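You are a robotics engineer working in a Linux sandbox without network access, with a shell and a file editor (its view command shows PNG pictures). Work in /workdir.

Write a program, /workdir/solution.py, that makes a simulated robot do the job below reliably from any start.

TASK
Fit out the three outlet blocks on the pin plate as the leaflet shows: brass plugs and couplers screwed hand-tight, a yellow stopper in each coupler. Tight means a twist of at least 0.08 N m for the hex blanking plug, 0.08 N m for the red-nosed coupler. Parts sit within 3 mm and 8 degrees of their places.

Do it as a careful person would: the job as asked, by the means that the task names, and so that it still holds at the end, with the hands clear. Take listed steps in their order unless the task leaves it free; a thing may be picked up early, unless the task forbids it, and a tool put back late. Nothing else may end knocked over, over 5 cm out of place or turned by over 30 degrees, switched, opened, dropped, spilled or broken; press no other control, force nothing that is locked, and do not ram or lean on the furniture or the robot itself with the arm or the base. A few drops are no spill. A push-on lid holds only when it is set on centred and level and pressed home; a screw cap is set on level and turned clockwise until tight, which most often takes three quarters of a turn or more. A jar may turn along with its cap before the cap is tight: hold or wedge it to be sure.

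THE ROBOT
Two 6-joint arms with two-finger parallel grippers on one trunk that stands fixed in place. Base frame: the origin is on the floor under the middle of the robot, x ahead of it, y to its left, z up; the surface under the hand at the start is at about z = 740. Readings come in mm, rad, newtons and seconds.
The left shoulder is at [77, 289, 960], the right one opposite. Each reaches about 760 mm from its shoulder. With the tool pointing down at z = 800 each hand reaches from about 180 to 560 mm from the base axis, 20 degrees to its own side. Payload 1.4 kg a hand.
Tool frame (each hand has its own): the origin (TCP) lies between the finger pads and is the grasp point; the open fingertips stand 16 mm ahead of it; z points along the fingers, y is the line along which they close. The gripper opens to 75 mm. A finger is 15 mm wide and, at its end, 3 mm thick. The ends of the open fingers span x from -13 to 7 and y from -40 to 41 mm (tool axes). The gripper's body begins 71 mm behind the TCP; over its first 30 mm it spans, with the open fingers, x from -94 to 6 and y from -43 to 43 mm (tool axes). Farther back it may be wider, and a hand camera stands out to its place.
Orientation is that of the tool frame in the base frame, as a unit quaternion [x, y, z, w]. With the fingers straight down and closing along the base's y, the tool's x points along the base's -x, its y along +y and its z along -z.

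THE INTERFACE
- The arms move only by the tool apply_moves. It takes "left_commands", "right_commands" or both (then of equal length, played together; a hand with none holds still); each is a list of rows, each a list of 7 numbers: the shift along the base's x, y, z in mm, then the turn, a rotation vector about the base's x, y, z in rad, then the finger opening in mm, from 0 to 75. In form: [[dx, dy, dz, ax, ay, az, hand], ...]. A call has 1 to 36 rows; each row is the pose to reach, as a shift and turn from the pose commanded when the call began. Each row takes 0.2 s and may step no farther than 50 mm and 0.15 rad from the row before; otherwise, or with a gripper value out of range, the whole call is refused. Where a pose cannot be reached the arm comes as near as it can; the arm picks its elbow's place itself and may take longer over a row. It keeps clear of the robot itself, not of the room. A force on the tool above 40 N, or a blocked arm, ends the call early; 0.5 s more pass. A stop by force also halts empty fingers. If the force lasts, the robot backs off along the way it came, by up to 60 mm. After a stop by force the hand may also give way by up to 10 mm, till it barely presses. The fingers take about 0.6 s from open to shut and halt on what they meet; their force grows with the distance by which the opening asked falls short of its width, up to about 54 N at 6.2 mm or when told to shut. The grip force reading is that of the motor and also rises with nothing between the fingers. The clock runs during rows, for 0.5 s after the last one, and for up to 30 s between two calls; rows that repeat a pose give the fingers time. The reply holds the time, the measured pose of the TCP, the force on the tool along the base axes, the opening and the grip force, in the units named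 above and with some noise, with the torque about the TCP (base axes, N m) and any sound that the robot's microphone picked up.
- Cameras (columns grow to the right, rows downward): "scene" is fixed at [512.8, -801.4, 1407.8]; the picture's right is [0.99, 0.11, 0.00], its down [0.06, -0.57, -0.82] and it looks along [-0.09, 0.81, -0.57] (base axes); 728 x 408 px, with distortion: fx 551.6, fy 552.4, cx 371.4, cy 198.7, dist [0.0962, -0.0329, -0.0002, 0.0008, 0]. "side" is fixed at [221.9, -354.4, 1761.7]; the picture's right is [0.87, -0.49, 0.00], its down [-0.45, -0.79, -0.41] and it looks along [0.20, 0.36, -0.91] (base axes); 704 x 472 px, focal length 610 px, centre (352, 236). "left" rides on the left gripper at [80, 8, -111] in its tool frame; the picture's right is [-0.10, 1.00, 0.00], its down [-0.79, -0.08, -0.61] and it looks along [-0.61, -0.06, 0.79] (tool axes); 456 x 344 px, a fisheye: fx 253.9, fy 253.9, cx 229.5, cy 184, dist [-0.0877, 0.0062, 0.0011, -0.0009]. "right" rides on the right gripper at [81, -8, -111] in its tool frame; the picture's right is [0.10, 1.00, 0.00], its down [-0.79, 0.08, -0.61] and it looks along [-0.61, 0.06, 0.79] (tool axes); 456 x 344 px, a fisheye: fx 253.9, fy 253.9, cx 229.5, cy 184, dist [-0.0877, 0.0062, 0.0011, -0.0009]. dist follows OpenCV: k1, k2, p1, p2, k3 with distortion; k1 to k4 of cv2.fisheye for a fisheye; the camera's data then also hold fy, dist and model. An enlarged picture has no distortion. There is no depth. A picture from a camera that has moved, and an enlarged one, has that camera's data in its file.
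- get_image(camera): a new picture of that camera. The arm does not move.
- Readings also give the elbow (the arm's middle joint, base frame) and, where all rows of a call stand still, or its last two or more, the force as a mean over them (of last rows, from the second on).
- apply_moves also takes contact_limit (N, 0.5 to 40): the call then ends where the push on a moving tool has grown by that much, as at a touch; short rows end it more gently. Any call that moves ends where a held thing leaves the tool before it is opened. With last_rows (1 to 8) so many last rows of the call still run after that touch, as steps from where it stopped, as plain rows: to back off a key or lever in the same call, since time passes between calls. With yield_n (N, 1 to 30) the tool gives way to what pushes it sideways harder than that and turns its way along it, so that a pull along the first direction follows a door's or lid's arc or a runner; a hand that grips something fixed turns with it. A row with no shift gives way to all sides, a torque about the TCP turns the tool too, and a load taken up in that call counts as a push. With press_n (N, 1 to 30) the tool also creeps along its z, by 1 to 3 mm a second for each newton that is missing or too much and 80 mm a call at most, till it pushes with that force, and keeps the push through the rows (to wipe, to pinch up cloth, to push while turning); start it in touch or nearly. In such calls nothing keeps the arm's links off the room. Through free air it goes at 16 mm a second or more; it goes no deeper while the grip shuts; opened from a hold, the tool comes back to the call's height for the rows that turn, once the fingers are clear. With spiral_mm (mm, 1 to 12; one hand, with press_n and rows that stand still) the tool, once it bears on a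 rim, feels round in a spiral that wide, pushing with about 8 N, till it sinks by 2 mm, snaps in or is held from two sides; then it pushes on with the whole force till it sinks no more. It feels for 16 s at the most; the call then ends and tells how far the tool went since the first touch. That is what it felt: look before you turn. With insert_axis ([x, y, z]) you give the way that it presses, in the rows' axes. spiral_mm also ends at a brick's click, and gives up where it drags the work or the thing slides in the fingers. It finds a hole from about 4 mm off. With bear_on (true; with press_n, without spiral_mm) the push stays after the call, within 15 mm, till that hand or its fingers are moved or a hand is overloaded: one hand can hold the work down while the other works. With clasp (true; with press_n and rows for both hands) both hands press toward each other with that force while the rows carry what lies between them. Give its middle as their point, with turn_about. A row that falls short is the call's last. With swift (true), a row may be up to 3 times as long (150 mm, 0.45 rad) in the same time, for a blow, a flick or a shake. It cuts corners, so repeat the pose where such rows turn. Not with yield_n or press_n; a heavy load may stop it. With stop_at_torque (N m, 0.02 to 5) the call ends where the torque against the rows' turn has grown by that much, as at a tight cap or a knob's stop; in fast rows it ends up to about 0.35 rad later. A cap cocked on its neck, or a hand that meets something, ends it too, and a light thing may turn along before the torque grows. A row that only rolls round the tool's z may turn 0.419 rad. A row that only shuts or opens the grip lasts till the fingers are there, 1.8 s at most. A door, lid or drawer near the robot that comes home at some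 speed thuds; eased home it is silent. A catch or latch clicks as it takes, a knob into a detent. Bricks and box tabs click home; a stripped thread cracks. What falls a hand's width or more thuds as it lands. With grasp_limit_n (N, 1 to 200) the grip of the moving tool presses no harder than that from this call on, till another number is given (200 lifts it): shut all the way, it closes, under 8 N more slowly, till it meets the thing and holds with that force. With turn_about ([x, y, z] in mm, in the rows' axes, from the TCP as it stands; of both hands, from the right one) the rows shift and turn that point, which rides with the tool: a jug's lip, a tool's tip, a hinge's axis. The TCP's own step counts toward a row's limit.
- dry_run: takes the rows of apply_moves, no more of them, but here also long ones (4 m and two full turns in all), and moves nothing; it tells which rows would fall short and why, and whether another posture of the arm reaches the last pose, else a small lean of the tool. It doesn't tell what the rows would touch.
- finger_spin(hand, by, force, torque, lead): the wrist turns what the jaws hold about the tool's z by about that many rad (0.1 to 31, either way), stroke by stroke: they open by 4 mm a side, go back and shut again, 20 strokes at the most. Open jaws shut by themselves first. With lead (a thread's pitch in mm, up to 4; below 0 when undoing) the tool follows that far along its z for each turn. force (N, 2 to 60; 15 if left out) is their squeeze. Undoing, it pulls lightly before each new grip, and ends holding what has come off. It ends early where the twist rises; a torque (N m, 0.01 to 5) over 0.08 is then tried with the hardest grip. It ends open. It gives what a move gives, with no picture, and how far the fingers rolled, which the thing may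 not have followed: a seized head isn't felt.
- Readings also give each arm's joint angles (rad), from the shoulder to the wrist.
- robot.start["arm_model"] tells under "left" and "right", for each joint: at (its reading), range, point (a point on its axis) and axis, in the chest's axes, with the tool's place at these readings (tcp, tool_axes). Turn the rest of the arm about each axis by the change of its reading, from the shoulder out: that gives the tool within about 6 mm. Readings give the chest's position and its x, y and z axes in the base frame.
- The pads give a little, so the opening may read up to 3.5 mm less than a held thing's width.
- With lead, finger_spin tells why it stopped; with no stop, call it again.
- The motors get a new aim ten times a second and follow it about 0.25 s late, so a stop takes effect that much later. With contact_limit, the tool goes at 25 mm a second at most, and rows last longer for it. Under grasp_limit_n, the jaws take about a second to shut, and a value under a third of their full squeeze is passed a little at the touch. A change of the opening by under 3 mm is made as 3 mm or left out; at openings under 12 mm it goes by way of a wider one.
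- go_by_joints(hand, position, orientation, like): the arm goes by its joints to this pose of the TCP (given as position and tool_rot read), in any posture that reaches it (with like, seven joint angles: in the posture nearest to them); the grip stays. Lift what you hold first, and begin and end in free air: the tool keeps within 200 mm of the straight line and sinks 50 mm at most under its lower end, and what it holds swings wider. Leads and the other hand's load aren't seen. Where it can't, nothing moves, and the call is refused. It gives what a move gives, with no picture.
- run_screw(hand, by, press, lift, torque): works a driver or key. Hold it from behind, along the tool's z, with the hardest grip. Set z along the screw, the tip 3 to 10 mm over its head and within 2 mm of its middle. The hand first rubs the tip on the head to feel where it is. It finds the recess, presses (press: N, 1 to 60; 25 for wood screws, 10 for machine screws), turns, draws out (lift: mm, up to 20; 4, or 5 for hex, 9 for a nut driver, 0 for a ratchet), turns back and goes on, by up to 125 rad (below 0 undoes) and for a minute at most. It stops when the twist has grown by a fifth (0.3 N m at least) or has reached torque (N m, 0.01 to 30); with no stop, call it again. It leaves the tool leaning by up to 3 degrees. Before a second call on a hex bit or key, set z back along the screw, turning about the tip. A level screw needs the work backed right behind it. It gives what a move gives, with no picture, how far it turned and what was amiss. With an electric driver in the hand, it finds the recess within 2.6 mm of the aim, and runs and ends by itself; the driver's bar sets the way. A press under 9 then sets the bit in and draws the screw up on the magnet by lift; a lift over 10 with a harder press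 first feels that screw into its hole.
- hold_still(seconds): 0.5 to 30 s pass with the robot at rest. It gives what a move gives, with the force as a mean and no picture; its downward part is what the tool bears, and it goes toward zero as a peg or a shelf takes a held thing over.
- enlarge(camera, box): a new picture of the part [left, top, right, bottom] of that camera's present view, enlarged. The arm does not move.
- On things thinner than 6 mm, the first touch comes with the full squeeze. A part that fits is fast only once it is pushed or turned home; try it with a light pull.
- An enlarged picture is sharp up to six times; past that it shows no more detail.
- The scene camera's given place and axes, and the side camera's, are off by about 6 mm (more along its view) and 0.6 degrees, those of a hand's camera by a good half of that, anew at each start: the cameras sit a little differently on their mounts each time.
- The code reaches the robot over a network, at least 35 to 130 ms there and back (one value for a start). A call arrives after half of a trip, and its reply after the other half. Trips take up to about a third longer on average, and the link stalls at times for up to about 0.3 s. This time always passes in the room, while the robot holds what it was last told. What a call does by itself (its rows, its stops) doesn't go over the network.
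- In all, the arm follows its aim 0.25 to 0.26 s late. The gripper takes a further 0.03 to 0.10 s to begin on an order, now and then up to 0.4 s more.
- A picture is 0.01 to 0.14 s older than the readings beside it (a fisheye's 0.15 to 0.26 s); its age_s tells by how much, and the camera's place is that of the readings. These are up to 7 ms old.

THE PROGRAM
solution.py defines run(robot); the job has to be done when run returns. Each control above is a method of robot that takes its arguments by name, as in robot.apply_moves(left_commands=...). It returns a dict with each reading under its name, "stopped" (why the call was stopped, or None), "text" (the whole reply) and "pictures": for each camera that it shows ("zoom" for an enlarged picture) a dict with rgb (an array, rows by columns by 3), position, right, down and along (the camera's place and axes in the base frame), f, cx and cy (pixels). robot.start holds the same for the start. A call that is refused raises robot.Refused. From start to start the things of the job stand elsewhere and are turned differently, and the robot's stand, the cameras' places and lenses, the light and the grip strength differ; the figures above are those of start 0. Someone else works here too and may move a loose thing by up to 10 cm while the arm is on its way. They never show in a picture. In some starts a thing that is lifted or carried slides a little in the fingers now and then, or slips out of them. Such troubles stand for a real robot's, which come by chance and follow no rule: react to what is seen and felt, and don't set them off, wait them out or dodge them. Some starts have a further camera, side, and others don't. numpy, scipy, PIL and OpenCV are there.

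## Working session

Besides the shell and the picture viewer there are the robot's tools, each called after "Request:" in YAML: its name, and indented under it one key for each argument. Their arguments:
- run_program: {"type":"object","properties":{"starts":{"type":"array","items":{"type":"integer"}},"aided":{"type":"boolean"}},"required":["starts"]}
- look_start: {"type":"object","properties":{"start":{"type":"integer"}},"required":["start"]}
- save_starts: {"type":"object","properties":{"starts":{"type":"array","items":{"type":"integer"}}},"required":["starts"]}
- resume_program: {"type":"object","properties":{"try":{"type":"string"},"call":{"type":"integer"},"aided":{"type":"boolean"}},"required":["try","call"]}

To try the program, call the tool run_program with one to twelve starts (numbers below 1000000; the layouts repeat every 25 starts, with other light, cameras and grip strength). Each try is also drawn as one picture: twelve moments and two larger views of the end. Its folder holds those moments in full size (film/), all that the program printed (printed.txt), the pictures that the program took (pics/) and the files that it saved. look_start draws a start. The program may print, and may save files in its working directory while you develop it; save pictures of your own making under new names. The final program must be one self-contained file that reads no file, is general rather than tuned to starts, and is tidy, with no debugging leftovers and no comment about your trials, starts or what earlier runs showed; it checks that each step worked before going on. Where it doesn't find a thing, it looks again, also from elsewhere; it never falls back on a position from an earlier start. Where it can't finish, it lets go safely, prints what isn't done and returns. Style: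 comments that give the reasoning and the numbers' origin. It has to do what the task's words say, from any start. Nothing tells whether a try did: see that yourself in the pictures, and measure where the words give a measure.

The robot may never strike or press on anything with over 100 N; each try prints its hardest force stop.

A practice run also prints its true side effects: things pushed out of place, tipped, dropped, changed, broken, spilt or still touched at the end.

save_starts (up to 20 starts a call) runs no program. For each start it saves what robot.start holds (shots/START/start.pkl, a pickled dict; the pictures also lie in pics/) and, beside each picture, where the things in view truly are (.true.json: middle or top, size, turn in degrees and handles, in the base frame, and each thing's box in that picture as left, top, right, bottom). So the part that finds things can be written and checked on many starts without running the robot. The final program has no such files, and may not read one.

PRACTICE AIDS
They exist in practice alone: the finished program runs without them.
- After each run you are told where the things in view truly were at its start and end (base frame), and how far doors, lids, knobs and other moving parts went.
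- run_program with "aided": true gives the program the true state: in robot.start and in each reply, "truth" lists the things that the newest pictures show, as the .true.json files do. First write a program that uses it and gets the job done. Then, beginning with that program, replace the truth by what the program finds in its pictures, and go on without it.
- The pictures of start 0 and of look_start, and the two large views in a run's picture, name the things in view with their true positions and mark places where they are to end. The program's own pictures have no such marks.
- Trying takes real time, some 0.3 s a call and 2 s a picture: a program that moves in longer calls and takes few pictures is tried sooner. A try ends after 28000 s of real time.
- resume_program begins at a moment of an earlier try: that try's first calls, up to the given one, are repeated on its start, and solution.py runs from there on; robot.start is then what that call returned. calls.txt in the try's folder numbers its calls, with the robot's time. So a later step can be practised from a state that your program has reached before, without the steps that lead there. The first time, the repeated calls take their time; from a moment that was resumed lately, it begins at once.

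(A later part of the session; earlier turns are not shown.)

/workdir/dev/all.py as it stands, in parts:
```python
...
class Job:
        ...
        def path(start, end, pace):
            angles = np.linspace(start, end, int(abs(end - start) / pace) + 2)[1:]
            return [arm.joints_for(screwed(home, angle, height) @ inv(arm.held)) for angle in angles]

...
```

```bash
cd /workdir && cat dev/src/60_job.py
```

```text
# ---------------------------------------------------------------- the job

FLAT = np.pi / 3  # of a hexagon
PITCH = 1.33  # 19 threads to the inch
TIGHT = 0.22  # N m as read: the 0.08 asked for, up to 0.09 of friction in the joints, and a margin. The pads slip at 0.4.
PROUD = 2.2  # a part may seem this much too high: the 3 mm allowed, less what a picture errs by


def screwed(home, angle, height):
    """A part's pose, turned clockwise from `home` and at a height over it."""
    return shifted(home @ pose(rot(-angle * Z)), height * Z)


class Job:
    def __init__(self, robot):
        self.arms = [Arm(robot, hand) for hand in SIDE]
        self.arms[0].partner, self.arms[1].partner = self.arms[::-1]
        self.arm = self.arms[0]  # the one at work; the other is parked
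        self.scene = Scene()
        self.slots = [Slot(kind, seat) for kind in KINDS for seat in SEATS[::-1]]
        self.slot = self.slots[0]  # the one being filled
        self.goal = np.eye(4)  # the tool's pose at the work in hand
        self.lost_at = None  # where a thing was last, when it has gone

    # ---- getting about

    @staticmethod
    def parked(arm):
        return inverse(arm.side, pose(tool_turn(0), (250, 450 * arm.side, 1000)))

    def get_bearings(self):
        """Each arm finds its fingers and the board from high up, where there is nothing to run into."""
        for arm in self.arms:
            arm.partner.swing(self.parked(arm.partner))
            self.arm, fingers = arm, False
            for x, y, yaw in ((330, 150, 0), (330, 220, -0.5), (370, 60, 0), (300, 40, -0.6), (400, 200, 0.4), (330, -30, 0.3)):
                arm.swing(inverse(arm.side, pose(tool_turn(yaw * arm.side), (x, y * arm.side, 960))))
                fingers = fingers or arm.find_fingers()
                if fingers and arm.find_board():
                    break
            else:
                raise Trouble("the board was not found")
        feet = blend(*(arm.mounting(arm.errors) for arm in self.arms), 0.5)
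        self.scene.base = pose(rot(heading(feet[:3, 0]) * Z), feet[:3, 3] * [1, 1, 0])

    def travel(self, arm, q):
        """Takes an arm to joint angles, on the safest of some arches over the bench."""
        if arm is not self.arm:
            self.travel(self.arm, self.parked(self.arm))
            self.arm = arm
        start, relief = arm.q, Relief(self.scene)
        if arm.cargo:
            hull = apply(arm.held, arm.cargo.hull[::3])
            body = np.r_[hand_points(arm.opening, arm.opening), np.c_[hull, np.full(len(hull), 4)]]
        else:
            arm.grip, body = OPEN, hand_points(arm.opening, OPEN)
        body[:, 3] += 8  # fast moves cut corners

        def arch(detour, share):
            share = np.asarray(share, float)[..., None]
            along = ramp(share, 0.1, 0.9) if detour.any() else share
            return shifted(arm.tool_at(start + along * (q - start)), ramp(0.5 - np.abs(share - 0.5), 0, 0.2) * detour)

        def cost(detour):
            tools = arch(detour, np.linspace(0, 1, 31)[1:-1])
            room = joint_room(arm.joints_for(tools)).min() - min(joint_room(start), joint_room(q), 0.03)
            return np.sqrt((relief.danger(tools, body) ** 2).mean()) + 100 * (room < -0.01) + distance(detour) / 1000

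        detour = min(lattice([0, -40, -90, 40], [0], [0, 30, 70, 120]), key=cost)
        log('    travel', arm.hand, detour, cost(detour))  #D
        arm.sweep(lambda share: arm.joints_for(arch(detour, share)), 25 if arm.cargo else 34)

    def approach(self, arm, tool):
        self.goal = tool
        self.travel(arm, arm.joints_for(self.scene.above(tool, HOVER)))

    def withdraw(self):
        tool = self.arm.tool
        rise = min(self.goal[2, 3] + HOVER - tool[2, 3], HOVER)
        if rise > 12:
            self.arm.line(*(self.scene.above(tool, height) for height in np.linspace(12, rise, 3)), speed=10)

    # ---- looking

    def zoom(self, point, radius):
        picture = self.arm.masked(self.arm.enlarged(point, radius))
        picture.clear &= ~self.scene.behind_deck(picture.eye[:3, 3], picture.at_height(picture.grid(), TABLE_TOP))
        return picture

    def look(self):
        """Corrects the arm's pose by a wide picture. Gives the picture if that worked."""
        picture = self.arm.masked(self.arm.picture())
        return picture if self.arm.locate([picture], self.scene.landmarks) else None

    def scan(self, picture, tried):
        """Takes a closer look at whatever stands out in a wide picture, unless it is known or its place was `tried`."""
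        eye, points = picture.eye[:3, 3], picture.at_height(picture.grid(), BOARD_TOP + 10)
        usable = (cv2.erode(picture.clear, None, iterations=6) > 0) & within(points, WORK_AREA) & (distance(points, eye) < 380)
        usable &= ~self.scene.behind_deck(eye, points - 6 * self.scene.base[:3, 0])
        blue = cv2.GaussianBlur(picture.tints()[BLUE] * picture.clear, (0, 0), 3)
        # In such pictures a block's inlet gives 0.3 or more of blue, and the faintest part, a plug on wood, 0.1 of jumble.
        for kinds, strength, least, radius in ((KINDS[:1], blue, 0.15, 115), (KINDS[1:], picture.jumble(4), 0.08, 60)):
            for u, v in peaks(strength, least):
                point = points[v, u]
                # A poor likeness may be a piece of something else, such as the port of a block that has been missed.
                known = [thing for thing in self.scene.things if thing.likeness > 0.4 and thing.kind in (BLOCK, *kinds)]
                if (not usable[v, u] or any(distance(point, place) < 10 for place in tried)
                        or any(thing.covers(eye, 2 * point - eye, 7) for thing in known)):
                    continue
                zoom = self.zoom(point, radius)
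                keep('scan', self.arm, zoom, at=point)  #D
                for kind in kinds:
                    likeness, T = recognise(zoom, kind, point, self.scene.things)
                    if likeness > 0.12: log('    scan', likeness, describe(kind, T))  #D
                    if likeness > kind.sure and within(apply(T, kind.centre), WORK_AREA):
                        self.scene.add(Thing(kind, T, likeness))
                tried += [point] * (BLOCK not in kinds)

    def vantages(self, cells):
        """Safe poses from which to look over the bench: their arms, joint angles, cameras' places and the cells they show."""
        x, y, yaw, lean = lattice(np.arange(-150, 151, 75), np.arange(-320, 321, 80), np.arange(-90, 91, 30) * DEG,
                                  np.arange(-0.5, 0.6, 0.25)).T
        relief, views = Relief(self.scene), []
        for arm in self.arms:
            # The camera's view is free of the fingers at 15 degrees to the tool's z; 270 mm away, a part is 20 pixels wide.
            focus = arm.mount[:3, 3] + 270 * rot(-15 * DEG * Y)[:, 2]
            tools = placed(tool_turn(yaw, lean), focus, np.c_[x, y, BOARD_TOP + 0 * x])
            q, eyes, lens = arm.joints_for(tools), tools @ arm.mount, arm.masked(Picture(arm.lens, np.eye(4)))
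            good = (joint_room(q) > 0.15) & (relief.danger(tools, hand_points(OPEN, OPEN) + [0, 0, 0, 20]) < 0.1)
            q, eyes, lens.clear = q[good], eyes[good], cv2.erode(lens.clear, None, iterations=20)
            sights = cells - eyes[:, None, :3, 3]
            shown = (lens.sees(lens.pixels(sights @ eyes[:, :3, :3])) & (distance(sights) < 350)
                     & (unit(sights)[..., 2] < -0.65)
                     & ~self.scene.behind_deck(eyes[:, None, :3, 3], cells - 15 * self.scene.base[:3, 0]))
            views += zip([arm] * len(q), q, eyes[:, :3, 3], shown)
        return [np.array(column) for column in zip(*views)]

    def go_to_best(self, arms, joints, worth):
        """Goes to the vantage that is worth most for the way there, and gives its number."""
        best = (worth / (3 + np.where(arms == self.arm, np.abs(joints - self.arm.q).max(1), 4))).argmax()
        self.travel(arms[best], joints[best])
        return best

    def search(self, near=None):
        """Looks over the bench, or round `near`, and goes on for a while if a thing is missing. Gives the pictures."""
        cells = lattice(np.arange(-190, 191, 38), np.arange(-380, 381, 38), [BOARD_TOP])
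        arms, joints, eyes, shown = self.vantages(cells)
        sights = unit(cells - eyes[:, None])
        unseen = shown.any(0) & (True if near is None else distance(cells[:, :2], near[:2]) < 110)
        worth, enough = shown * (0.02 + unseen), 0.1 * unseen.sum()
        pictures, tried = [], []
        for look in range(24):
            i = self.go_to_best(arms, joints, worth.sum(1))
            log('  view', arms[i].hand, eyes[i], 'gain', worth[i].sum(), 'unseen', unseen.sum())  #D
            picture = self.look()
            located = picture is not None
            if located:
                self.scan(picture, tried)
                pictures.append(picture)
                unseen &= ~shown[i]
            if unseen.sum() <= enough and (not self.scene.missing() or look >= 11 and self.scene.loose(self.slot.kind)):
                break
            # What was seen is worth little more, and nothing from the same side. Every so often all is tried anew.
            same_side = ramp(distance(sights, sights[i]), 0.6, 0.1)
            worth *= 1 - shown[i] * (0.85 * located + (1 - 0.85 * located) * same_side)
            tried *= look % 8 < 7
        self.scene.weed()
        log('  search over, missing', [kind.name for kind in self.scene.missing()])  #D
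        return pictures

    def lose(self, thing, why="is no longer where it was"):
        """Forgets a thing, so that it is sought anew."""
        self.scene.things.remove(thing)
        self.lost_at = thing.centre
        return Trouble(f"a {thing.kind.name} {why}")

    def find_again(self, thing, afresh):
        """Looks closely at a thing under the hand. `afresh` allows that it has been moved or lies otherwise."""
        located = self.look()
        zoom = self.zoom(thing.centre, thing.kind.size + (30 if afresh else 12))
        results = [follow_up(zoom, thing.kind, thing.pose, 14 if afresh else 7)]
        if afresh:
            results.append(recognise(zoom, thing.kind, thing.centre, self.scene.supposing(gone=[thing]).things))
        likeness, T = max(results, key=lambda result: result[0] - distance(result[1][:3, 3], thing.pose[:3, 3]) / 700)
        keep('again', self.arm, zoom, kind=thing.kind.name, was=thing.pose, found=T, likeness=likeness)  #D
        log('    again', [round(result[0], 2) for result in results], describe(thing.kind, T), 'moved', apply(T, thing.kind.centre) - thing.centre)  #D
        # A thing that is where it was expected needs less proof.
        if likeness < thing.kind.sure * (0.7 if distance(apply(T, thing.kind.centre), thing.centre) < 5 else 1):
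            raise self.lose(thing)
        if not located:  # too little of the bench is in view, so the thing itself is the landmark
            seen = apply(T, thing.kind.centre)
            self.arm.correct(seen, thing.centre)
            T = shifted(T, thing.centre - seen)
        thing.pose, thing.likeness = T, likeness

    def gauge(self, zoom=None, sunk=-1):
        """Measures how the held thing sits in the fingers: afresh, or as a slight correction in the given picture,
        where it is `sunk` so deep into a hole."""
        arm, kind = self.arm, self.arm.cargo.above(sunk)
        if arm.opening < EMPTY:
            raise Trouble(f"the {kind.name} has slipped out")
        centre, reach = apply(arm.held, kind.centre), 4 if zoom else 10
        picture = zoom or self.zoom(apply(arm.tool, centre), kind.size + 14)
        eye, picture.eye = picture.eye, arm.mount
        sight, level, bulk = unit(centre - arm.mount[:3, 3]), np.cross(arm.tool[2, :3], Y), kind.size / BLOCK.size
        unlikely = sight + 10 * level * (level @ sight)
        results = []
        # It may have slid, most likely up or down, or also turned between the pads; either has to look clearly better
        # than no change. The smaller it is, the less its distance and its tilt show.
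        for T, play, handicap in ((arm.held, 0.5, 0), (slide(picture, kind, [arm.held], reach)[0][1], 2, 0.05),
                                  (track(picture, kind, arm.held, reach, [0.07 * Y]), 2, 0.12)):
            T = shifted(T, -sight * (unlikely @ (apply(T, kind.centre) - centre)) / (unlikely @ sight))
            T = refine(picture, kind, T, play * np.array([np.cross(Y, sight), 0.4 * Y, bulk ** 1.5 * sight]),
                       play * bulk * np.diag([0.01, 0.02, 0.01]))
            results.append((likeness(picture, kind, T) - handicap, T))
        score, T = max(results, key=lambda result: result[0])
        log('    gauge', [round(result[0], 2) for result in results], 'shift', apply(T, kind.centre) - apply(arm.held, kind.centre), 'turn', np.degrees(rotvec(T[:3, :3] @ arm.held[:3, :3].T)), 'pinch', apply(inv(T), PINCH), 'w', arm.opening, describe(kind, arm.tool @ T))  #D
        picture.eye = eye
        if score > 0.3 * kind.sure:
            arm.held = T
        keep('gauge', arm, picture)  #D

    def holds_well(self):
        """The pads give by up to 3.5 mm, and a hexagon is 3 mm wider over its corners."""
        return abs(self.arm.opening - grip_width(self.arm.cargo, self.arm.held)) < 4.5

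    def check_hold(self):
        if not self.holds_well():
            raise Trouble(f"the fingers have no proper hold of the {self.arm.cargo.name}")

    # ---- taking and leaving

    def grasp(self, thing, tool, held):
        """Comes down on a thing, with a last look on the way, and grips it."""
        arm, kind, above = self.arm, thing.kind, self.scene.above
        arm.grip = grip_opening(kind, held)
        arm.line(above(tool, HOVER - 10), above(tool, CLOSE))
        if thing.fitted or self.scene.hidden(thing, (arm.tool @ arm.mount)[:3, 3]) > 0.2:
            self.look()
        else:
            pinch, before = apply(inv(held), PINCH), thing.pose
            self.find_again(thing, afresh=False)
            tool = shifted(tool, apply(thing.pose, pinch) - apply(before, pinch))
        arm.line(above(tool, 12), tool, speed=6)
        log('    at grasp', apply(inv(arm.tool) @ tool, PINCH) - PINCH)  #D
        arm.set_grip(0, kind.squeeze)
        log('    shut', apply(inv(arm.tool) @ tool, PINCH) - PINCH, 'w', arm.opening)  #D
        arm.cargo, arm.held = kind, shifted(held, (apply(inv(arm.tool) @ tool, PINCH) - PINCH) * [1, 0, 1])

    def drag(self, block):
        """Draws a block away from the deck, with the shut fingertips 4 mm deep in one of its ports."""
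        turns = tool_turn(*lattice(round_about(24), np.arange(-30, 16, 15) * DEG).T).transpose(0, 2, 1)
        hooks = np.concatenate([placed(turns, port, 12 * Z) for port in BLOCK.PORTS])
        relief = Relief(self.scene.supposing(gone=[block]))
        costs = np.array([rate(arm, relief, BLOCK, block.pose, hooks)[0] for arm in self.arms])
< truncated lines 258-371 >
...ht / sight[2] * np.clip(off[2], -2.5 * (slot.threaded and distance(off[:2]) > 5), 5)
            arm.held, off = shifted(arm.held, farther @ arm.tool[:3, :3]), off + farther
            if off[2] < -entry or push > 4 and distance(off, last) < 1:  # it has dropped, or the hole holds it fast
                if distance(off[:2]) > 5:
                    break
                if slot.kind is COUPLER:
                    # The push may have swivelled so long a part between the pads, which hardly shows. But its foot is
                    # in the hole: what it seems to be off, beyond a picture's error, is that swivel.
                    swing = (arm.tool[:3, :3] @ np.cross(Y, arm.held[:3, 3] - PINCH))[:2]
                    miss = off[:2] @ unit(swing)
                    arm.held = turned(arm.held, (np.clip(miss, -1.5, 1.5) - miss) / distance(swing) * Y, PINCH)
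                    if abs(miss) > 1.5: log('    SWIVEL', miss, describe(COUPLER, arm.tool @ arm.held))  #D
                return
            target = beyond * unit(sight * [1, 1, 0])
            way, last = unit((target - off) * [1, 1, 0]), off
            for push in (1, 1.5, 2, 2.6, 3.2, 4.2):  # N, up to more than friction can make of the 3.5 that hold it down
                arm.bear(joints(target - 2 * Z), push * way - 3.5 * Z)
                off = (arm.tool @ arm.held)[:3, 3] - slot.mouth
                log('      slide', push, off)  #D
                if off[2] < -entry or (off - target) @ way > overshoot:
                    break
            arm.bear(arm.q, -3.5 * Z)
        if slot.thing:  # it is not in after all, so it must not be let go here
            self.scene.things.remove(slot.thing)
            slot.thing = None
        raise Trouble("it did not go in")

    def insert(self, slot, tool):
        """Takes the held thing to its slot and sets it in. Gives its pose when home."""
        arm, home = self.arm, tool @ self.arm.held
        log('  fit', slot, arm.hand, angles(tool))  #D
        self.approach(arm, tool)
        self.look()
        self.gauge()
        self.check_hold()
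        arm.line(shifted(home, (slot.depth + 12) * Z) @ inv(arm.held), speed=10)
        self.look()
        self.register(slot, strict=True)
        self.seek(slot, home)
        slot.thing = Thing(slot.kind, shifted(home, (slot.depth - 3) * Z), 1, fitted=True)
        self.scene.add(slot.thing)
        return home

    def retake(self, plan):
        """Grips a part that is in its slot already. Gives its pose when home."""
        thing = plan.slot.thing
        arm, held, home = plan.retake()
        angle = -heading((inv(home) @ thing.pose)[:3, 0]) % FLAT
        thing.pose = screwed(home, angle, thing.pose[2, 3] - home[2, 3])
        log('  retake', arm.hand, angles(thing.pose @ inv(held)))  #D
        self.approach(arm, thing.pose @ inv(held))
        self.look()
        self.grasp(thing, thing.pose @ inv(held), held)
        self.check_hold()
        return home

    def screw(self, slot, home):
        """Turns the held part down, stroke by stroke, till it has withstood the hand in two grips running."""
        arm, kind, thing, stroke = self.arm, self.arm.cargo, slot.thing, STROKE * 2 * np.pi / len(SPINS)
        withstood = 0

        def path(start, end, pace):
            angles = np.linspace(start, end, int(abs(end - start) / pace) + 2)[1:]
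            return [arm.joints_for(screwed(home, angle, height) @ inv(arm.held)) for angle in angles]

        def angle_of(T):
            return wrap(-heading((inv(home) @ T)[:3, 0]) - stroke / 2) + stroke / 2

        angle, height = angle_of(thing.pose), max(thing.pose[2, 3] - home[2, 3], 0)
        for _ in range(18):  # twice the strokes that the thread's three turns take
            # The last strokes are slow, for the stop acts a quarter of a second late.
            free = arm.follow(path(angle, stroke, 0.13 if height > 1.5 else 0.08), -3 * Z, rest=1, stop_at_torque=0.9 * TIGHT)
            reached = stroke if free else angle_of(arm.tool @ arm.held)
            height = max(height - PITCH * (reached - angle) / (2 * np.pi), 0)
            log('    stroke', _, free, np.degrees([angle, reached]), 'height', height, (arm.tool @ arm.held - home)[:3, 3], 'w', arm.opening, 'T', arm.reply[arm.hand + '_ft_torque'] * np.array(10), 'lag', np.degrees(arm.aim - arm.q))  #D
            thing.pose = screwed(home, reached, height)
            if height > 4 and distance((arm.tool @ arm.held - home)[:2, 3]) > 6:  # no thread would let it wander so far
                log('    WANDERED')  #D
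                self.seek(slot, screwed(home, reached, 0))
            withstood = 0 if free else 1 + withstood * (reached - angle < 0.6)
            if withstood >= 2:
                # The stop takes the hand back a little, and the part with it. So the last twist is a steady one.
                for ahead in np.arange(2, 18, 2) * DEG:
                    arm.follow(path(reached + ahead, reached + ahead, 1))
                    log('      wring', np.degrees(ahead), arm.twist)  #D
                    if arm.twist > TIGHT:
                        return
                reached = angle_of(arm.tool @ arm.held)
            # A new grip, a whole number of the hexagon's flats back.
            angle = (reached + 0.1) % FLAT - 0.1
            arm.follow(path(reached, reached, 1), rest=0)
            arm.set_grip(grip_opening(kind, arm.held))
            arm.held = placed(arm.held[:3, :3], np.r_[apply(inv(arm.held), PINCH)[:2], kind.pinch[2]], PINCH)
            arm.follow(path(reached, angle, 0.14))
            arm.set_grip(0, kind.squeeze)
            self.check_hold()
        raise Trouble("it did not get tight")

    def press(self, slot, home):
        """Pushes the held thing down, harder and harder, till it is home."""
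        arm = self.arm
        for force in (8, 14, 20):  # N: the range of push fits
            arm.bear(arm.joints_for(home @ inv(arm.held)), -force * Z)
            if self.register(slot)[2] < 1.5 - slot.depth:
                break
        arm.bear(arm.q, 0 * Z)

    def inspect(self, slot):
        """Looks from the side at what has been put into a slot, to see how far it has gone in."""
        thing, kind, stack = slot.thing, slot.kind, slot.stack(self.scene)
        arms, joints, eyes, shown = self.vantages(np.array([thing.centre, slot.seat[:3, 3]]))
        hidden = sum(other.covers(thing.centre, eyes, 8) for other in self.scene.things if other not in [thing, *stack])
        worth = shown.all(1) * (hidden == 0) * ramp(distance(unit(thing.centre - eyes)[:, :2]), 0.3, 0.65)
        for _ in range(2):
            i = self.go_to_best(arms, joints, worth)
            self.look()
            zoom = self.zoom((thing.centre + apply(slot.seat, BLOCK.HEIGHT * Z)) / 2, 65)
            if stack:
                self.arm.locate([zoom], lambda eye: self.scene.landmarks(eye, stack))
            guess = shifted(thing.pose, (slot.home[2, 3] + 2 - thing.pose[2, 3]) * Z)
            likeness, T = follow_in(zoom, kind.above(slot.depth - 0.3), guess)
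            off = apply(T, kind.centre) - apply(slot.home, kind.centre)
            keep('fitted', self.arm, zoom, kind=kind.name, found=T, likeness=likeness)  #D
            log('  inspect', likeness, off, 'slant', distance(unit(thing.centre - eyes[i])[:2]), describe(kind, T))  #D
            if likeness > 0.6 * kind.sure and distance(off[:2]) < 2.5 and T[2, 2] > np.cos(6 * DEG):
                thing.home = off[2] < PROUD
                thing.pose = screwed(slot.home, -heading(T[:3, 0]) * slot.threaded, 0 if thing.home else off[2])
                return
            worth *= distance(eyes, eyes[i]) > 120
        slot.thing, slot.driven = None, False
        raise self.lose(thing)

    # ---- the steps in their order

    def foreseen(self, slot):
        """The scene with all that is to be fitted before a slot."""
        earlier = [other for other in self.slots[:self.slots.index(slot)] if not other.thing]
        return self.scene.supposing(added=[Thing(other.kind, other.home, 1, fitted=True) for other in earlier])

    def last_slot(self, kind):
        return [slot for slot in self.slots if slot.kind is kind][-1]

    def plan(self, kind):
        slot = self.slot if kind is self.slot.kind else self.last_slot(kind)
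        return Plan(self.foreseen(slot), self.arms, slot)

    def choose(self, plan):
        """The thing to pick next: the easiest for the slot, unless another has to be moved first."""
        scene, kind, loose = self.scene, self.slot.kind, self.scene.loose(*KINDS)

        def cost(thing, scene=scene):
            return min(plan(thing.kind).pick(scene, thing)[0], 4 * HOPELESS)

        # Some things cannot wait for their turn. A coupler that leans over the board's edge may slide off and roll out of
        # reach; some places behind the plate are in reach only with the hand low over it, and so only while it is bare.
        for thing in loose:
            if not thing.may_stay:
                now = cost(thing, scene.supposing(gone=loose)) if thing.precarious or thing.centre[0] > PLATE[1] else np.inf
                thing.may_stay = now > 0.7 * HOPELESS or not thing.precarious and (
                    cost(thing, self.foreseen(self.last_slot(thing.kind)).supposing(gone=loose)) < now + 5)
        wanted = plan(kind).strays or [thing for thing in loose if not thing.may_stay] or scene.loose(kind)
        costs = {thing: cost(thing) for thing in wanted}
        thing = min(wanted, key=lambda thing: costs[thing] - 3 * thing.likeness)
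        if costs[thing] > HOPELESS / 2:
            neighbours = [other for other in loose if other is not thing and distance(other.centre, thing.centre) < 120]
            if neighbours and cost(thing, scene.supposing(gone=neighbours)) < costs[thing] - 8:
                log('  neighbours of', describe(thing.kind, thing.pose), costs[thing])  #D
                return min(neighbours, key=lambda other: cost(thing, scene.supposing(gone=[other])) + cost(other) / 4
                           + distance(other.centre, thing.centre) / 20)
        return thing

    def advance(self, may_fit):
        """Does what has to be done next for the slot."""
        slot, plan = self.slot, functools.cache(self.plan)
        if slot.thing:
            self.inspect(slot)
            slot.done = slot.thing.home and (slot.driven or not slot.threaded)
            if slot.done:
                return
            if slot.driven:
                slot.driven = False
                raise Trouble("it stands proud")
            home = self.retake(plan(slot.kind))
            if slot.thing.pose[2, 3] > slot.mouth[2] - 1:
                self.seek(slot, home)
        else:
            if not self.arm.cargo:
                if self.lost_at is not None or not self.scene.loose(slot.kind):
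                    near, self.lost_at = self.lost_at, None
                    self.search(near)
                if not self.scene.loose(slot.kind):
                    raise Trouble(f"no {slot.kind.name} is to be found")
                thing = self.choose(plan)
                self.pick(plan(thing.kind), thing)
                if not self.arm.cargo:  # it had to be dragged clear first
                    return
            tool, fits = plan(self.arm.cargo).release(self.arm, may_fit and self.arm.cargo is slot.kind)
            if not fits:
                return self.put_down(tool)
            home = self.insert(slot, tool)
        self.screw(slot, home) if slot.threaded else self.press(slot, home)
        slot.driven = True
        self.let_go()

    def recover(self):
        """Gets the hand clear after a step that failed. It keeps only a thing that it has lifted."""
        arm = self.arm
        arm.shaken()
        self.scene.misses.append(self.goal)
        if arm.cargo and not self.slot.thing:
            arm.set_grip(0, arm.cargo.squeeze)
            if arm.opening > EMPTY and (self.holds_well() or arm.tool[2, 3] > self.goal[2, 3] + 15):
                return self.withdraw()
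            self.lost_at = apply(arm.tool @ arm.held, arm.cargo.centre)
        self.let_go() if arm.cargo else self.withdraw()

    def attempt(self, action, *arguments):
        """Gives whether a step worked. If it did not, the hand is got clear, which may itself take a few tries."""
        for task in (lambda: action(*arguments), self.recover, self.recover, self.recover):
            try:
                task()
                return task != self.recover
            except (Trouble, ValueError) as trouble:  # the latter from a fit or a plan that had nothing to work on
                log('TROUBLE', trouble, '' if isinstance(trouble, Trouble) else 'CRASH ' + __import__('traceback').format_exc())  #D
                print(f"With {self.slot}: {trouble}.")
        return False

    def fill(self, slot):
        """Works at a slot till it is done or too much has gone wrong. A thing that twice failed to go in is gripped anew."""
        self.slot, troubles, in_this_grip = slot, 0, 0
        if not all(other.done for other in self.slots if other.seat is slot.seat and other.kind in slot.bearers):
            return
        if not slot.done: checkpoint(self, 'slot%d' % self.slots.index(slot)); log('SLOT', self.slots.index(slot), slot)  #D
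        for _ in range(20):
            if slot.done or troubles >= 6:
                return
            in_this_grip *= bool(self.arm.cargo)
            if not self.attempt(self.advance, in_this_grip < 2):
                troubles, in_this_grip = troubles + 1, in_this_grip + 1

    def survey(self):
        self.get_bearings()
        pictures = self.search()
        self.scene.find_deck(pictures)
        self.scene.find_leaflet(pictures)
        for thing in self.scene.things: log('  have', thing.likeness, describe(thing.kind, thing.pose))  #D

    def assemble(self):
        for kind in KINDS:
            # A slot that was given up gets another turn before the next step of the leaflet.
            for slot in [slot for slot in self.slots if slot.kind is kind] * 2:
                self.fill(slot)
        # A stopper that is still in its place at the end shows that all under it is, too.
        for slot in self.slots[:-1]:
            if slot.kind is STOPPER and slot.done:
                slot.done = False
                self.fill(slot)

    def retire(self):
        """Leaves the hands empty and clear."""
        for _ in range(4):
            if self.arm.cargo:
                self.attempt(lambda: self.put_down(self.plan(self.arm.cargo).release(self.arm, may_fit=False)[0]))
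            elif self.attempt(self.travel, self.arm, self.parked(self.arm)):
                return


def run(robot):
    robot = Spy(robot)  #D
    job = Job(robot)
    if any(job.attempt(job.survey) for _ in range(3)):
        job.assemble()
    job.retire()
    for slot in job.slots:
        if not slot.done:
            print(f"Not done: {slot}.")
    log('END')  #D
```

```bash
cd /workdir && sed -n 255,375p dev/src/60_job.py
```

```text
        hooks = np.concatenate([placed(turns, port, 12 * Z) for port in BLOCK.PORTS])
        relief = Relief(self.scene.supposing(gone=[block]))
        costs = np.array([rate(arm, relief, BLOCK, block.pose, hooks)[0] for arm in self.arms])
        if costs.min() > HOPELESS:
            raise self.lose(block, "seems to be out of reach")
        arm, hook = self.arms[costs.min(1).argmin()], inv(hooks[costs.min(0).argmin()])
        ways = 60 * ring(np.array([0, -25, 25, -50, 50]) * DEG)
        way = ways[np.minimum(relief.room(apply(block.pose, BLOCK.hull) + ways[:, None]).min(1), 20).argmax()]
        log('  drag', arm.hand, costs.min(), angles(block.pose @ hook), hook[:3, 3], way)  #D
        self.approach(arm, block.pose @ hook)
        self.find_again(block, afresh=True)
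        arm.line(self.scene.above(block.pose @ hook, CLOSE))
        self.find_again(block, afresh=False)
        tool = block.pose @ hook
        arm.set_grip(0, 10)
        arm.line(self.scene.above(tool, 12), tool, speed=6)
        log('    hooked', (arm.tool - tool)[:3, 3])  #D
        arm.follow([arm.joints_for(shifted(tool, share * way)) for share in ramp(np.arange(24), 3, 23)], -3.5 * Z)
        log('    dragged', (arm.tool - tool)[:3, 3], arm.reply[arm.hand + '_ft_force']); self.look()  #D
        block.pose = levelled(BLOCK, shifted(block.pose, 0.7 * (arm.tool - tool)[:3, 3]))  # it swings round behind the port
        self.withdraw()
        arm.set_grip(OPEN)
        self.find_again(block, afresh=True)

    def pick(self, plan, thing):
        kind = plan.kind
        cost, arm, tool, held = plan.pick(self.scene, thing)
        if kind is BLOCK and cost > HOPELESS / 2 and apply(inv(self.scene.base), thing.centre)[0] < DECK_FRONT + 90:
            return self.drag(thing)
        for loyalty in (1, 4, 10, 25):
            log('  pick', arm.hand, 'cost', cost, describe(kind, thing.pose), angles(tool), 'pinch', apply(inv(held), PINCH), 'axis', held[:3, 2])  #D
            if cost > HOPELESS:
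                raise self.lose(thing, "seems to leave no room for the fingers")
            self.approach(arm, tool)
            self.find_again(thing, afresh=True)
            cost, arm, tool, held = plan.pick(self.scene, thing, (arm, tool), loyalty)
            change = gap(arm.tool, self.scene.above(tool, HOVER))
            if arm is self.arm and distance(change[:3]) < 25 and distance(change[3:]) < 0.35 and cost < HOPELESS:
                break
        else:
            raise self.lose(thing, "looks different from every side")
        log('  take', 'cost', cost, angles(tool), 'pinch', apply(inv(held), PINCH), 'axis', held[:3, 2])  #D
        self.grasp(thing, tool, held)
        self.scene.things.remove(thing)
        self.check_hold()
        self.withdraw()
        self.gauge()
        self.scene.misses = []

    def let_go(self):
        """Opens the fingers and takes the hand away."""
        arm = self.arm
        kind, arm.cargo = arm.cargo, None
        arm.set_grip(min(max(grip_opening(kind, arm.held), arm.opening + 8), OPEN))
        self.withdraw()
        arm.set_grip(OPEN)

    def put_down(self, tool):
        arm, kind = self.arm, self.arm.cargo
        centre = apply(tool @ arm.held, kind.centre)
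        self.approach(arm, tool)
        self.look()
        self.gauge()
        rest = grounded(kind, (tool @ arm.held)[:3, :3], np.r_[centre[:2], ground(centre)])
        tool = rest @ inv(arm.held)
        log('  put', describe(kind, rest), angles(tool))  #D
        arm.line(self.scene.above(tool, 14))
        self.look()
        arm.line(tool, speed=4)
        arm.bear(arm.joints_for(tool), -2.5 * Z)
        log('    down', (arm.tool - tool)[:3, 3], np.degrees(gap(tool, arm.tool)[3:]))  #D
        arm.bear(arm.q, 0 * Z)
        thing = Thing(kind, levelled(kind, arm.tool @ arm.held), 1)
        thing.may_stay = True
        self.scene.things.append(thing)
        self.let_go()
        self.find_again(thing, afresh=True)

    # ---- fitting

    def register(self, slot, strict=False):
        """Measures the held thing and its slot in one picture, so that the camera's errors cancel. Gives how far the
        thing's underside is from the slot's mouth. If `strict`, it is trouble that the slot does not show."""
        arm, stack = self.arm, slot.stack(self.scene)
        arm.shaken()
        zoom = self.zoom((apply(slot.seat, BLOCK.HEIGHT * Z) + 2 * slot.mouth) / 3, 55 if stack else 85)
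        self.gauge(zoom, min(slot.mouth[2] + 1 - (arm.tool @ arm.held)[2, 3], slot.depth - 0.3))
        pictures = [zoom] if stack else [arm.masked(arm.picture()), zoom]
        if not arm.locate(pictures, lambda eye: self.scene.landmarks(eye, stack)) and strict:
            raise Trouble("its place is not to be seen")
        log('    register', (arm.tool @ arm.held)[:3, 3] - slot.mouth, 'tilt', np.degrees((arm.tool @ arm.held)[:2, 2]), 'yaw', np.degrees(heading((arm.tool @ arm.held)[:3, 0])))  #D
        return (arm.tool @ arm.held)[:3, 3] - slot.mouth

    def seek(self, slot, home):
        """Brings the held thing into the slot's mouth.

        The joints stick and have play, so the hand cannot be set to within the millimetre that this needs. Instead
        the thing is stood on the rim and pushed, harder and harder, towards the middle, till it drops in.
        """
        arm = self.arm
        entry = (3 if slot.threaded else slot.depth) / 2  # a thread drops only by its chamfers

        def joints(off):
            return arm.joints_for(shifted(home, slot.depth * Z + off) @ inv(arm.held))

        if not slot.thing:  # else it stands there already
            arm.line(arm.tool_at(joints(-Z)), speed=4)
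            arm.bear(joints(-Z), -3.5 * Z)
        push, last = 0, slot.mouth
        # The overshoot is by the readings, which also show the joints' play. A picture leaves most doubt about distance,
        # so later pushes aim beyond the middle or short of it.
        for overshoot, beyond in ((1.5, 0), (2.5, 0), (3.5, 0), (2.5, 2.5), (3.5, 2.5), (2.5, -2.5), (3.5, -2.5), (0, 0)):
            off = self.register(slot)
            # It does touch. So if it seems to float over the rim, it is really farther along the line of sight;
            # if it seems sunk into the block beside the port, it is nearer.
            sight = slot.mouth - (arm.tool @ arm.mount)[:3, 3]
            farther = -sight / sight[2] * np.clip(off[2], -2.5 * (slot.threaded and distance(off[:2]) > 5), 5)
            arm.held, off = shifted(arm.held, farther @ arm.tool[:3, :3]), off + farther
            if off[2] < -entry or push > 4 and distance(off, last) < 1:  # it has dropped, or the hole holds it fast
                if distance(off[:2]) > 5:
                    break
```

View /workdir/runs/044_start1007/film.png

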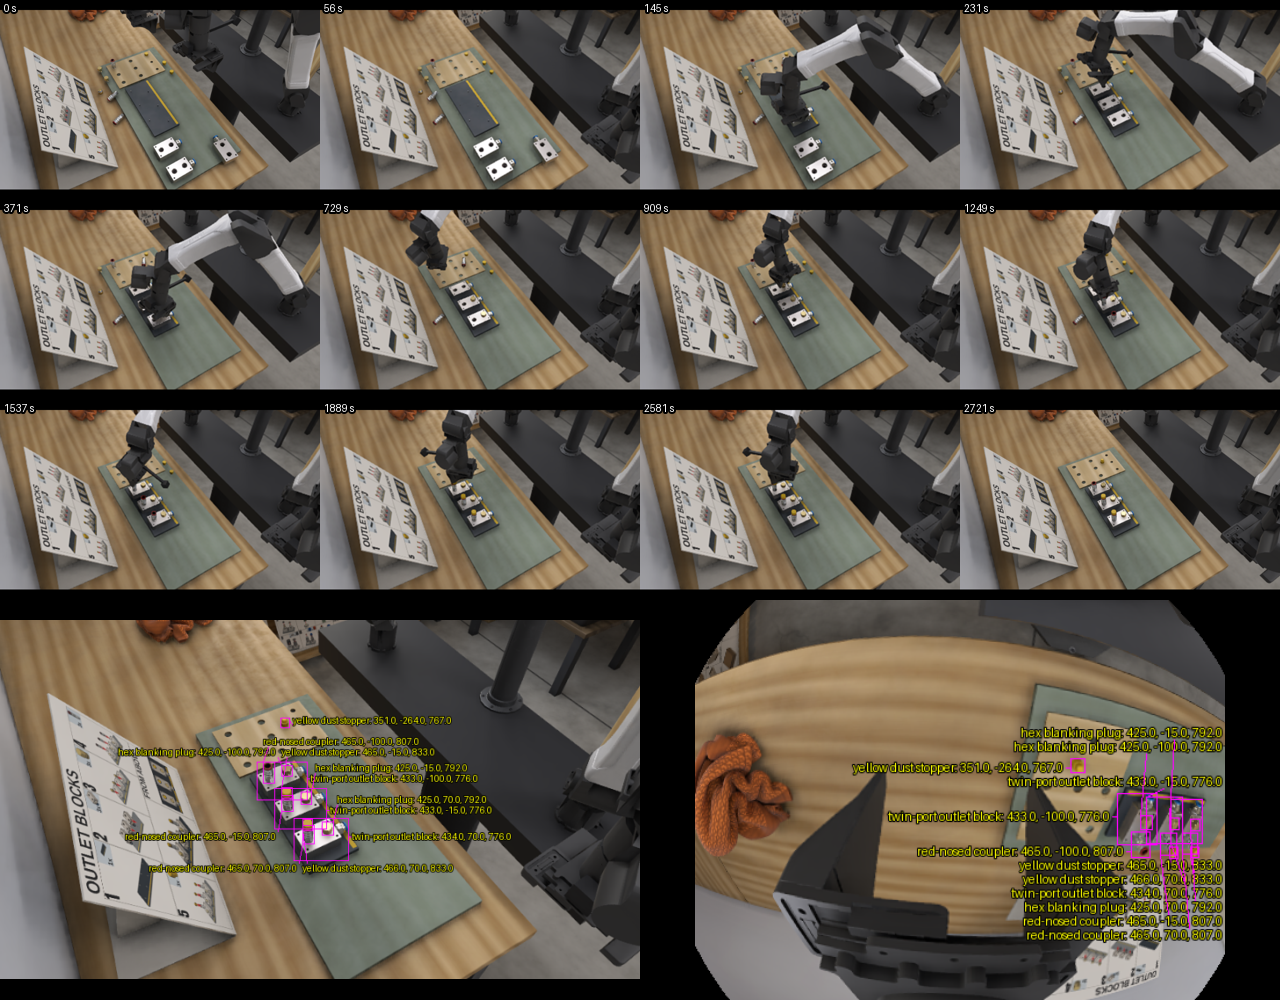

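```bash
cd /workdir && wc -l runs/044_start1007/calls.txt && head -5 runs/044_start1007/calls.txt | cut -c1-250 && grep -n -i -e 'stop' runs/044_start1007/calls.txt | grep -v stop_at | cut -c1-200 | head; ls runs/044_start1007/pics | tail -5
```

```text
1634 runs/044_start1007/calls.txt
1 3.2 s apply_moves
2 5.4 s apply_moves
3 5.4 s get_image
4 5.5 s enlarge
5 5.6 s get_image
995_zoom.png
997_right.json
997_right.png
998_zoom.json
998_zoom.png
```

```bash
cd /workdir && cat > /tmp/sheet.py <<'E'
import sys,glob,os,cv2,numpy as np
run,a,b=sys.argv[1],int(sys.argv[2]),int(sys.argv[3]); pat=sys.argv[4] if len(sys.argv)>4 else 'zoom'; step=int(sys.argv[5]) if len(sys.argv)>5 else 1
t={int(l.split()[0]):l.split()[1] for l in open(run+'/calls.txt')}
fs=sorted((int(os.path.basename(f).split('_')[0]),f) for f in glob.glob(run+'/pics/*%s*.png'%pat))
fs=[(n,f) for n,f in fs if a<=n<=b][::step]
print(len(fs))
fs=fs[:35]
ims=[]
for n,f in fs:
    im=cv2.imread(f); h,w=im.shape[:2]; s=220/max(h,w); im=cv2.resize(im,None,fx=s,fy=s,interpolation=cv2.INTER_AREA)
    c=np.zeros((220,220,3),np.uint8); c[:im.shape[0],:im.shape[1]]=im[:220,:220]
    cv2.putText(c,'%d %s'%(n,t.get(n,'')),(2,12),0,0.45,(255,255,0),1); ims.append(c)
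while len(ims)%7: ims.append(np.zeros((220,220,3),np.uint8))
cv2.imwrite('/tmp/sheet.png',np.vstack([np.hstack(ims[i:i+7]) for i in range(0,len(ims),7)]))
E
awk '$2>1400 && $2<1950' runs/044_start1007/calls.txt | awk '{printf "%s:%s:%s ", $1,$2,substr($4,1,3)}' | cut -c1-7000; ls runs/044_start1007/pics | sed 's/_.*//' | sort -n | tail -1
```

```text
734:1403.1:app 735:1403.2:enl 736:1410.1:app 737:1410.1:get 738:1410.3:enl 739:1412.6:app 740:1412.7:get 741:1414.7:app 742:1416.1:app 743:1417.5:app 744:1418.6:app 745:1421.8:app 746:1423.0:app 747:1423.1:get 748:1423.2:enl 749:1431.1:app 750:1431.2:get 751:1431.3:enl 752:1434.0:app 753:1434.0:get 754:1434.2:enl 755:1436.5:app 756:1437.6:app 757:1440.6:app 758:1440.8:enl 759:1448.9:app 760:1451.5:app 761:1451.5:get 762:1451.8:enl 763:1454.1:app 764:1454.2:get 765:1456.5:app 766:1457.9:app 767:1459.3:app 768:1460.5:app 769:1463.7:app 770:1464.8:app 771:1464.9:get 772:1465.1:enl 773:1476.8:app 774:1476.9:get 775:1477.0:enl 776:1480.0:app 777:1480.1:get 778:1480.2:enl 779:1482.7:app 780:1483.9:app 781:1487.1:app 782:1487.2:enl 783:1494.5:app 784:1494.5:get 785:1494.7:enl 786:1497.4:app 787:1497.5:get 788:1497.6:enl 789:1499.9:app 790:1501.3:app 791:1501.4:enl 792:1502.9:app 793:1504.2:app 794:1505.6:app 795:1507.0:app 796:1507.0:enl 797:1512.2:app 798:1513.0:app 799:1514.1:app 800:1519.1:app 801:1520.3:app 802:1524.7:app 803:1525.5:app 804:1526.6:app 805:1531.6:app 806:1532.8:app 807:1537.2:app 808:1538.1:app 809:1539.2:app 810:1544.2:app 811:1545.4:app 812:1549.8:app 813:1550.7:app 814:1551.8:app 815:1556.8:app 816:1558.2:app 817:1562.6:app 818:1563.4:app 819:1564.6:app 820:1569.5:app 821:1570.7:app 822:1575.1:app 823:1575.9:app 824:1577.0:app 825:1582.0:app 826:1583.2:app 827:1587.6:app 828:1588.4:app 829:1589.6:app 830:1594.5:app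 831:1595.9:app 832:1602.9:app 833:1603.9:app 834:1605.1:app 835:1610.1:app 836:1611.2:app 837:1618.7:app 838:1619.4:app 839:1620.6:app 840:1625.6:app 841:1626.8:app 842:1627.8:app 843:1628.7:app 844:1629.9:app 845:1631.0:app 846:1632.4:app 847:1633.4:app 848:1634.6:app 849:1635.8:app 850:1636.9:app 851:1639.9:app 852:1641.1:app 853:1643.1:app 854:1643.1:get 855:1643.2:enl 856:1651.1:app 857:1658.2:app 858:1658.3:get 859:1658.4:enl 860:1660.8:app 861:1660.8:get 862:1660.9:enl 863:1663.4:app 864:1665.6:app 865:1668.8:app 866:1668.8:enl 867:1673.6:app 868:1673.7:get 869:1673.8:enl 870:1676.5:app 871:1676.5:get 872:1676.7:enl 873:1679.0:app 874:1680.4:app 875:1680.6:enl 876:1682.1:app 877:1682.2:enl 878:1683.7:app 879:1684.9:app 880:1687.9:app 881:1689.3:app 882:1691.5:app 883:1691.5:get 884:1691.8:enl 885:1699.2:app 886:1704.2:app 887:1704.3:get 888:1704.4:enl 889:1707.3:app 890:1707.4:get 891:1707.5:enl 892:1710.0:app 893:1711.9:app 894:1715.1:app 895:1725.6:app 896:1727.4:app 897:1727.5:get 898:1727.6:enl 899:1730.2:app 900:1730.2:get 901:1730.4:enl 902:1732.9:app 903:1735.1:app 904:1738.3:app 905:1738.4:enl 906:1745.2:app 907:1745.2:get 908:1745.4:enl 909:1747.7:app 910:1747.7:get 911:1750.0:app 912:1751.3:app 913:1752.7:app 914:1753.9:app 915:1756.9:app 916:1758.2:app 917:1758.3:get 918:1758.4:enl 919:1763.1:app 920:1763.2:get 921:1763.3:enl 922:1765.5:app 923:1765.6:get 924:1765.7:enl 925:1768.2:app 926:1770.5:app 927:1773.7:app 928:1773.8:enl 929:1779.6:app 930:1779.7:get 931:1779.8:enl 932:1782.5:app 933:1782.5:get 934:1782.6:enl 935:1784.9:app 936:1786.3:app 937:1786.4:enl 938:1787.8:app 939:1787.9:enl 940:1789.4:app 941:1789.5:enl 942:1791.1:app 943:1791.2:enl 944:1792.7:app 945:1794.3:app 946:1797.3:app 947:1798.5:app 948:1801.1:app 949:1801.1:get 950:1801.3:enl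 951:1807.2:app 952:1807.2:get 953:1807.4:enl 954:1809.7:app 955:1809.7:get 956:1809.9:enl 957:1810.5:enl 958:1811.1:enl 959:1811.6:enl 960:1812.2:enl 961:1812.7:enl 962:1813.2:enl 963:1813.8:enl 964:1814.3:enl 965:1814.8:enl 966:1815.2:enl 967:1818.1:app 968:1818.2:get 969:1818.3:enl 970:1819.0:enl 971:1819.6:enl 972:1820.0:enl 973:1826.2:app 974:1826.2:get 975:1826.4:enl 976:1829.2:app 977:1829.3:get 978:1829.4:enl 979:1831.9:app 980:1835.9:app 981:1836.0:get 982:1836.1:enl 983:1836.6:enl 984:1837.1:enl 985:1837.6:enl 986:1838.2:enl 987:1838.8:enl 988:1839.3:enl 989:1839.6:enl 990:1840.0:enl 991:1840.3:enl 992:1840.9:enl 993:1841.5:enl 994:1843.8:app 995:1843.9:get 996:1844.1:enl 997:1844.5:enl 998:1844.8:enl 999:1845.3:enl 1000:1845.7:enl 1001:1846.2:enl 1002:1846.7:enl 1003:1852.8:app 1004:1852.9:get 1005:1853.0:enl 1006:1855.6:app 1007:1855.7:get 1008:1855.8:enl 1009:1858.2:app 1010:1860.4:app 1011:1863.6:app 1012:1863.7:enl 1013:1871.6:app 1014:1873.8:app 1015:1873.9:get 1016:1874.0:enl 1017:1876.7:app 1018:1876.8:get 1019:1876.9:enl 1020:1879.2:app 1021:1880.6:app 1022:1880.6:enl 1023:1882.1:app 1024:1883.5:app 1025:1885.0:app 1026:1886.4:app 1027:1887.8:app 1028:1887.9:enl 1029:1889.4:app 1030:1890.7:app 1031:1892.1:app 1032:1893.5:app 1033:1893.6:enl 1034:1895.1:app 1035:1896.4:app 1036:1897.8:app 1037:1899.2:app 1038:1900.6:app 1039:1900.6:enl 1040:1902.1:app 1041:1903.5:app 1042:1904.9:app 1043:1906.3:app 1044:1907.6:app 1045:1907.7:enl 1046:1909.2:app 1047:1910.6:app 1048:1912.0:app 1049:1913.3:app 1050:1914.7:app 1051:1914.8:enl 1052:1916.3:app 1053:1917.7:app 1054:1919.1:app 1055:1920.4:app 1056:1921.8:app 1057:1921.9:enl 1058:1923.4:app 1059:1924.8:app 1060:1926.1:app 1061:1927.5:app 1062:1928.9:app 1063:1930.4:app 1064:1930.4:enl 1065:1931.9:app 1066:1933.3:app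 1067:1934.7:app 1068:1936.0:app 1069:1937.0:app 1070:1940.0:app 1071:1944.0:app 1072:1944.1:get 1073:1944.2:enl 1074:1946.9:app 1075:1946.9:get 1076:1947.1:enl 1077:1949.4:app 
1705
```

```bash
cd /workdir && ls runs/044_start1007/pics | grep png | sort -n | awk -F_ '$1>900 && $1<1120' | tr '\n' ' ' | sed 's/.png//g'; python3 /tmp/sheet.py runs/044_start1007 935 1010 zoom
```

```text
917_right 918_zoom 921_left 922_zoom 924_left 925_zoom 929_zoom 931_left 932_zoom 934_left 935_zoom 938_zoom 940_zoom 946_left 947_zoom 951_right 952_zoom 954_right 955_zoom 961_right 962_zoom 964_right 965_zoom 969_zoom 971_right 972_zoom 974_right 981_right 982_zoom 984_right 985_zoom 987_right 988_zoom 992_zoom 994_right 995_zoom 997_right 998_zoom 1001_zoom 1003_zoom 1005_zoom 1007_zoom 1014_right 1015_zoom 1017_right 1018_zoom 1020_right 1021_zoom 1022_zoom 1023_zoom 1024_zoom 1025_zoom 1026_zoom 1027_zoom 1028_zoom 1029_zoom 1030_zoom 1031_zoom 1033_right 1034_zoom 1035_zoom 1036_zoom 1037_zoom 1039_right 1040_zoom 1042_right 1043_zoom 1046_right 1047_zoom 1048_zoom 1049_zoom 1050_zoom 1051_zoom 1052_zoom 1053_zoom 1054_zoom 1055_zoom 1056_zoom 1057_zoom 1058_zoom 1060_right 1061_zoom 1062_zoom 1063_zoom 1064_zoom 1065_zoom 1066_zoom 1067_zoom 1069_right 1070_zoom 1072_right 1073_zoom 1077_zoom 1080_right 1081_zoom 1083_right 1084_zoom 1087_zoom 1093_zoom 1099_zoom 1105_zoom 1111_zoom 1117_zoom 20
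```

View /tmp/sheet.png

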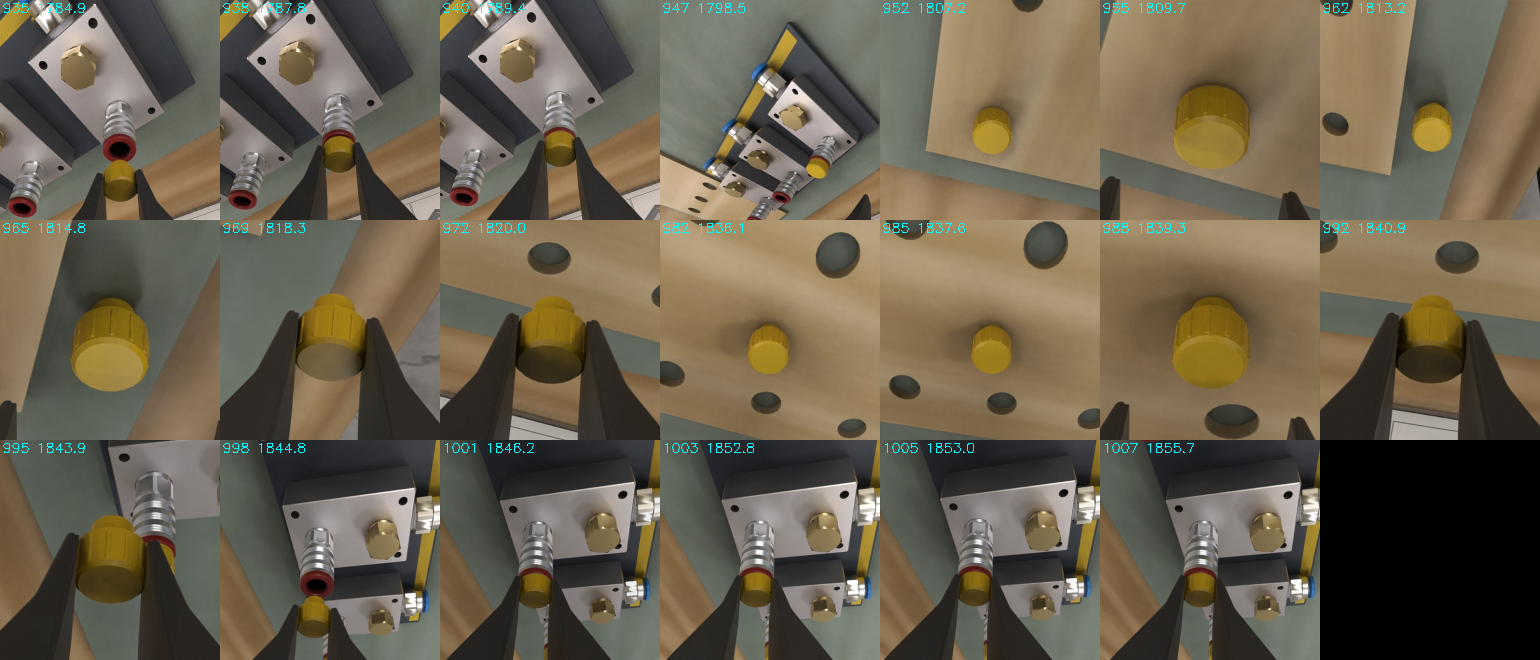

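```bash
cd /workdir && python3 /tmp/sheet.py runs/044_start1007 1040 1150 zoom
```

```text
38
```

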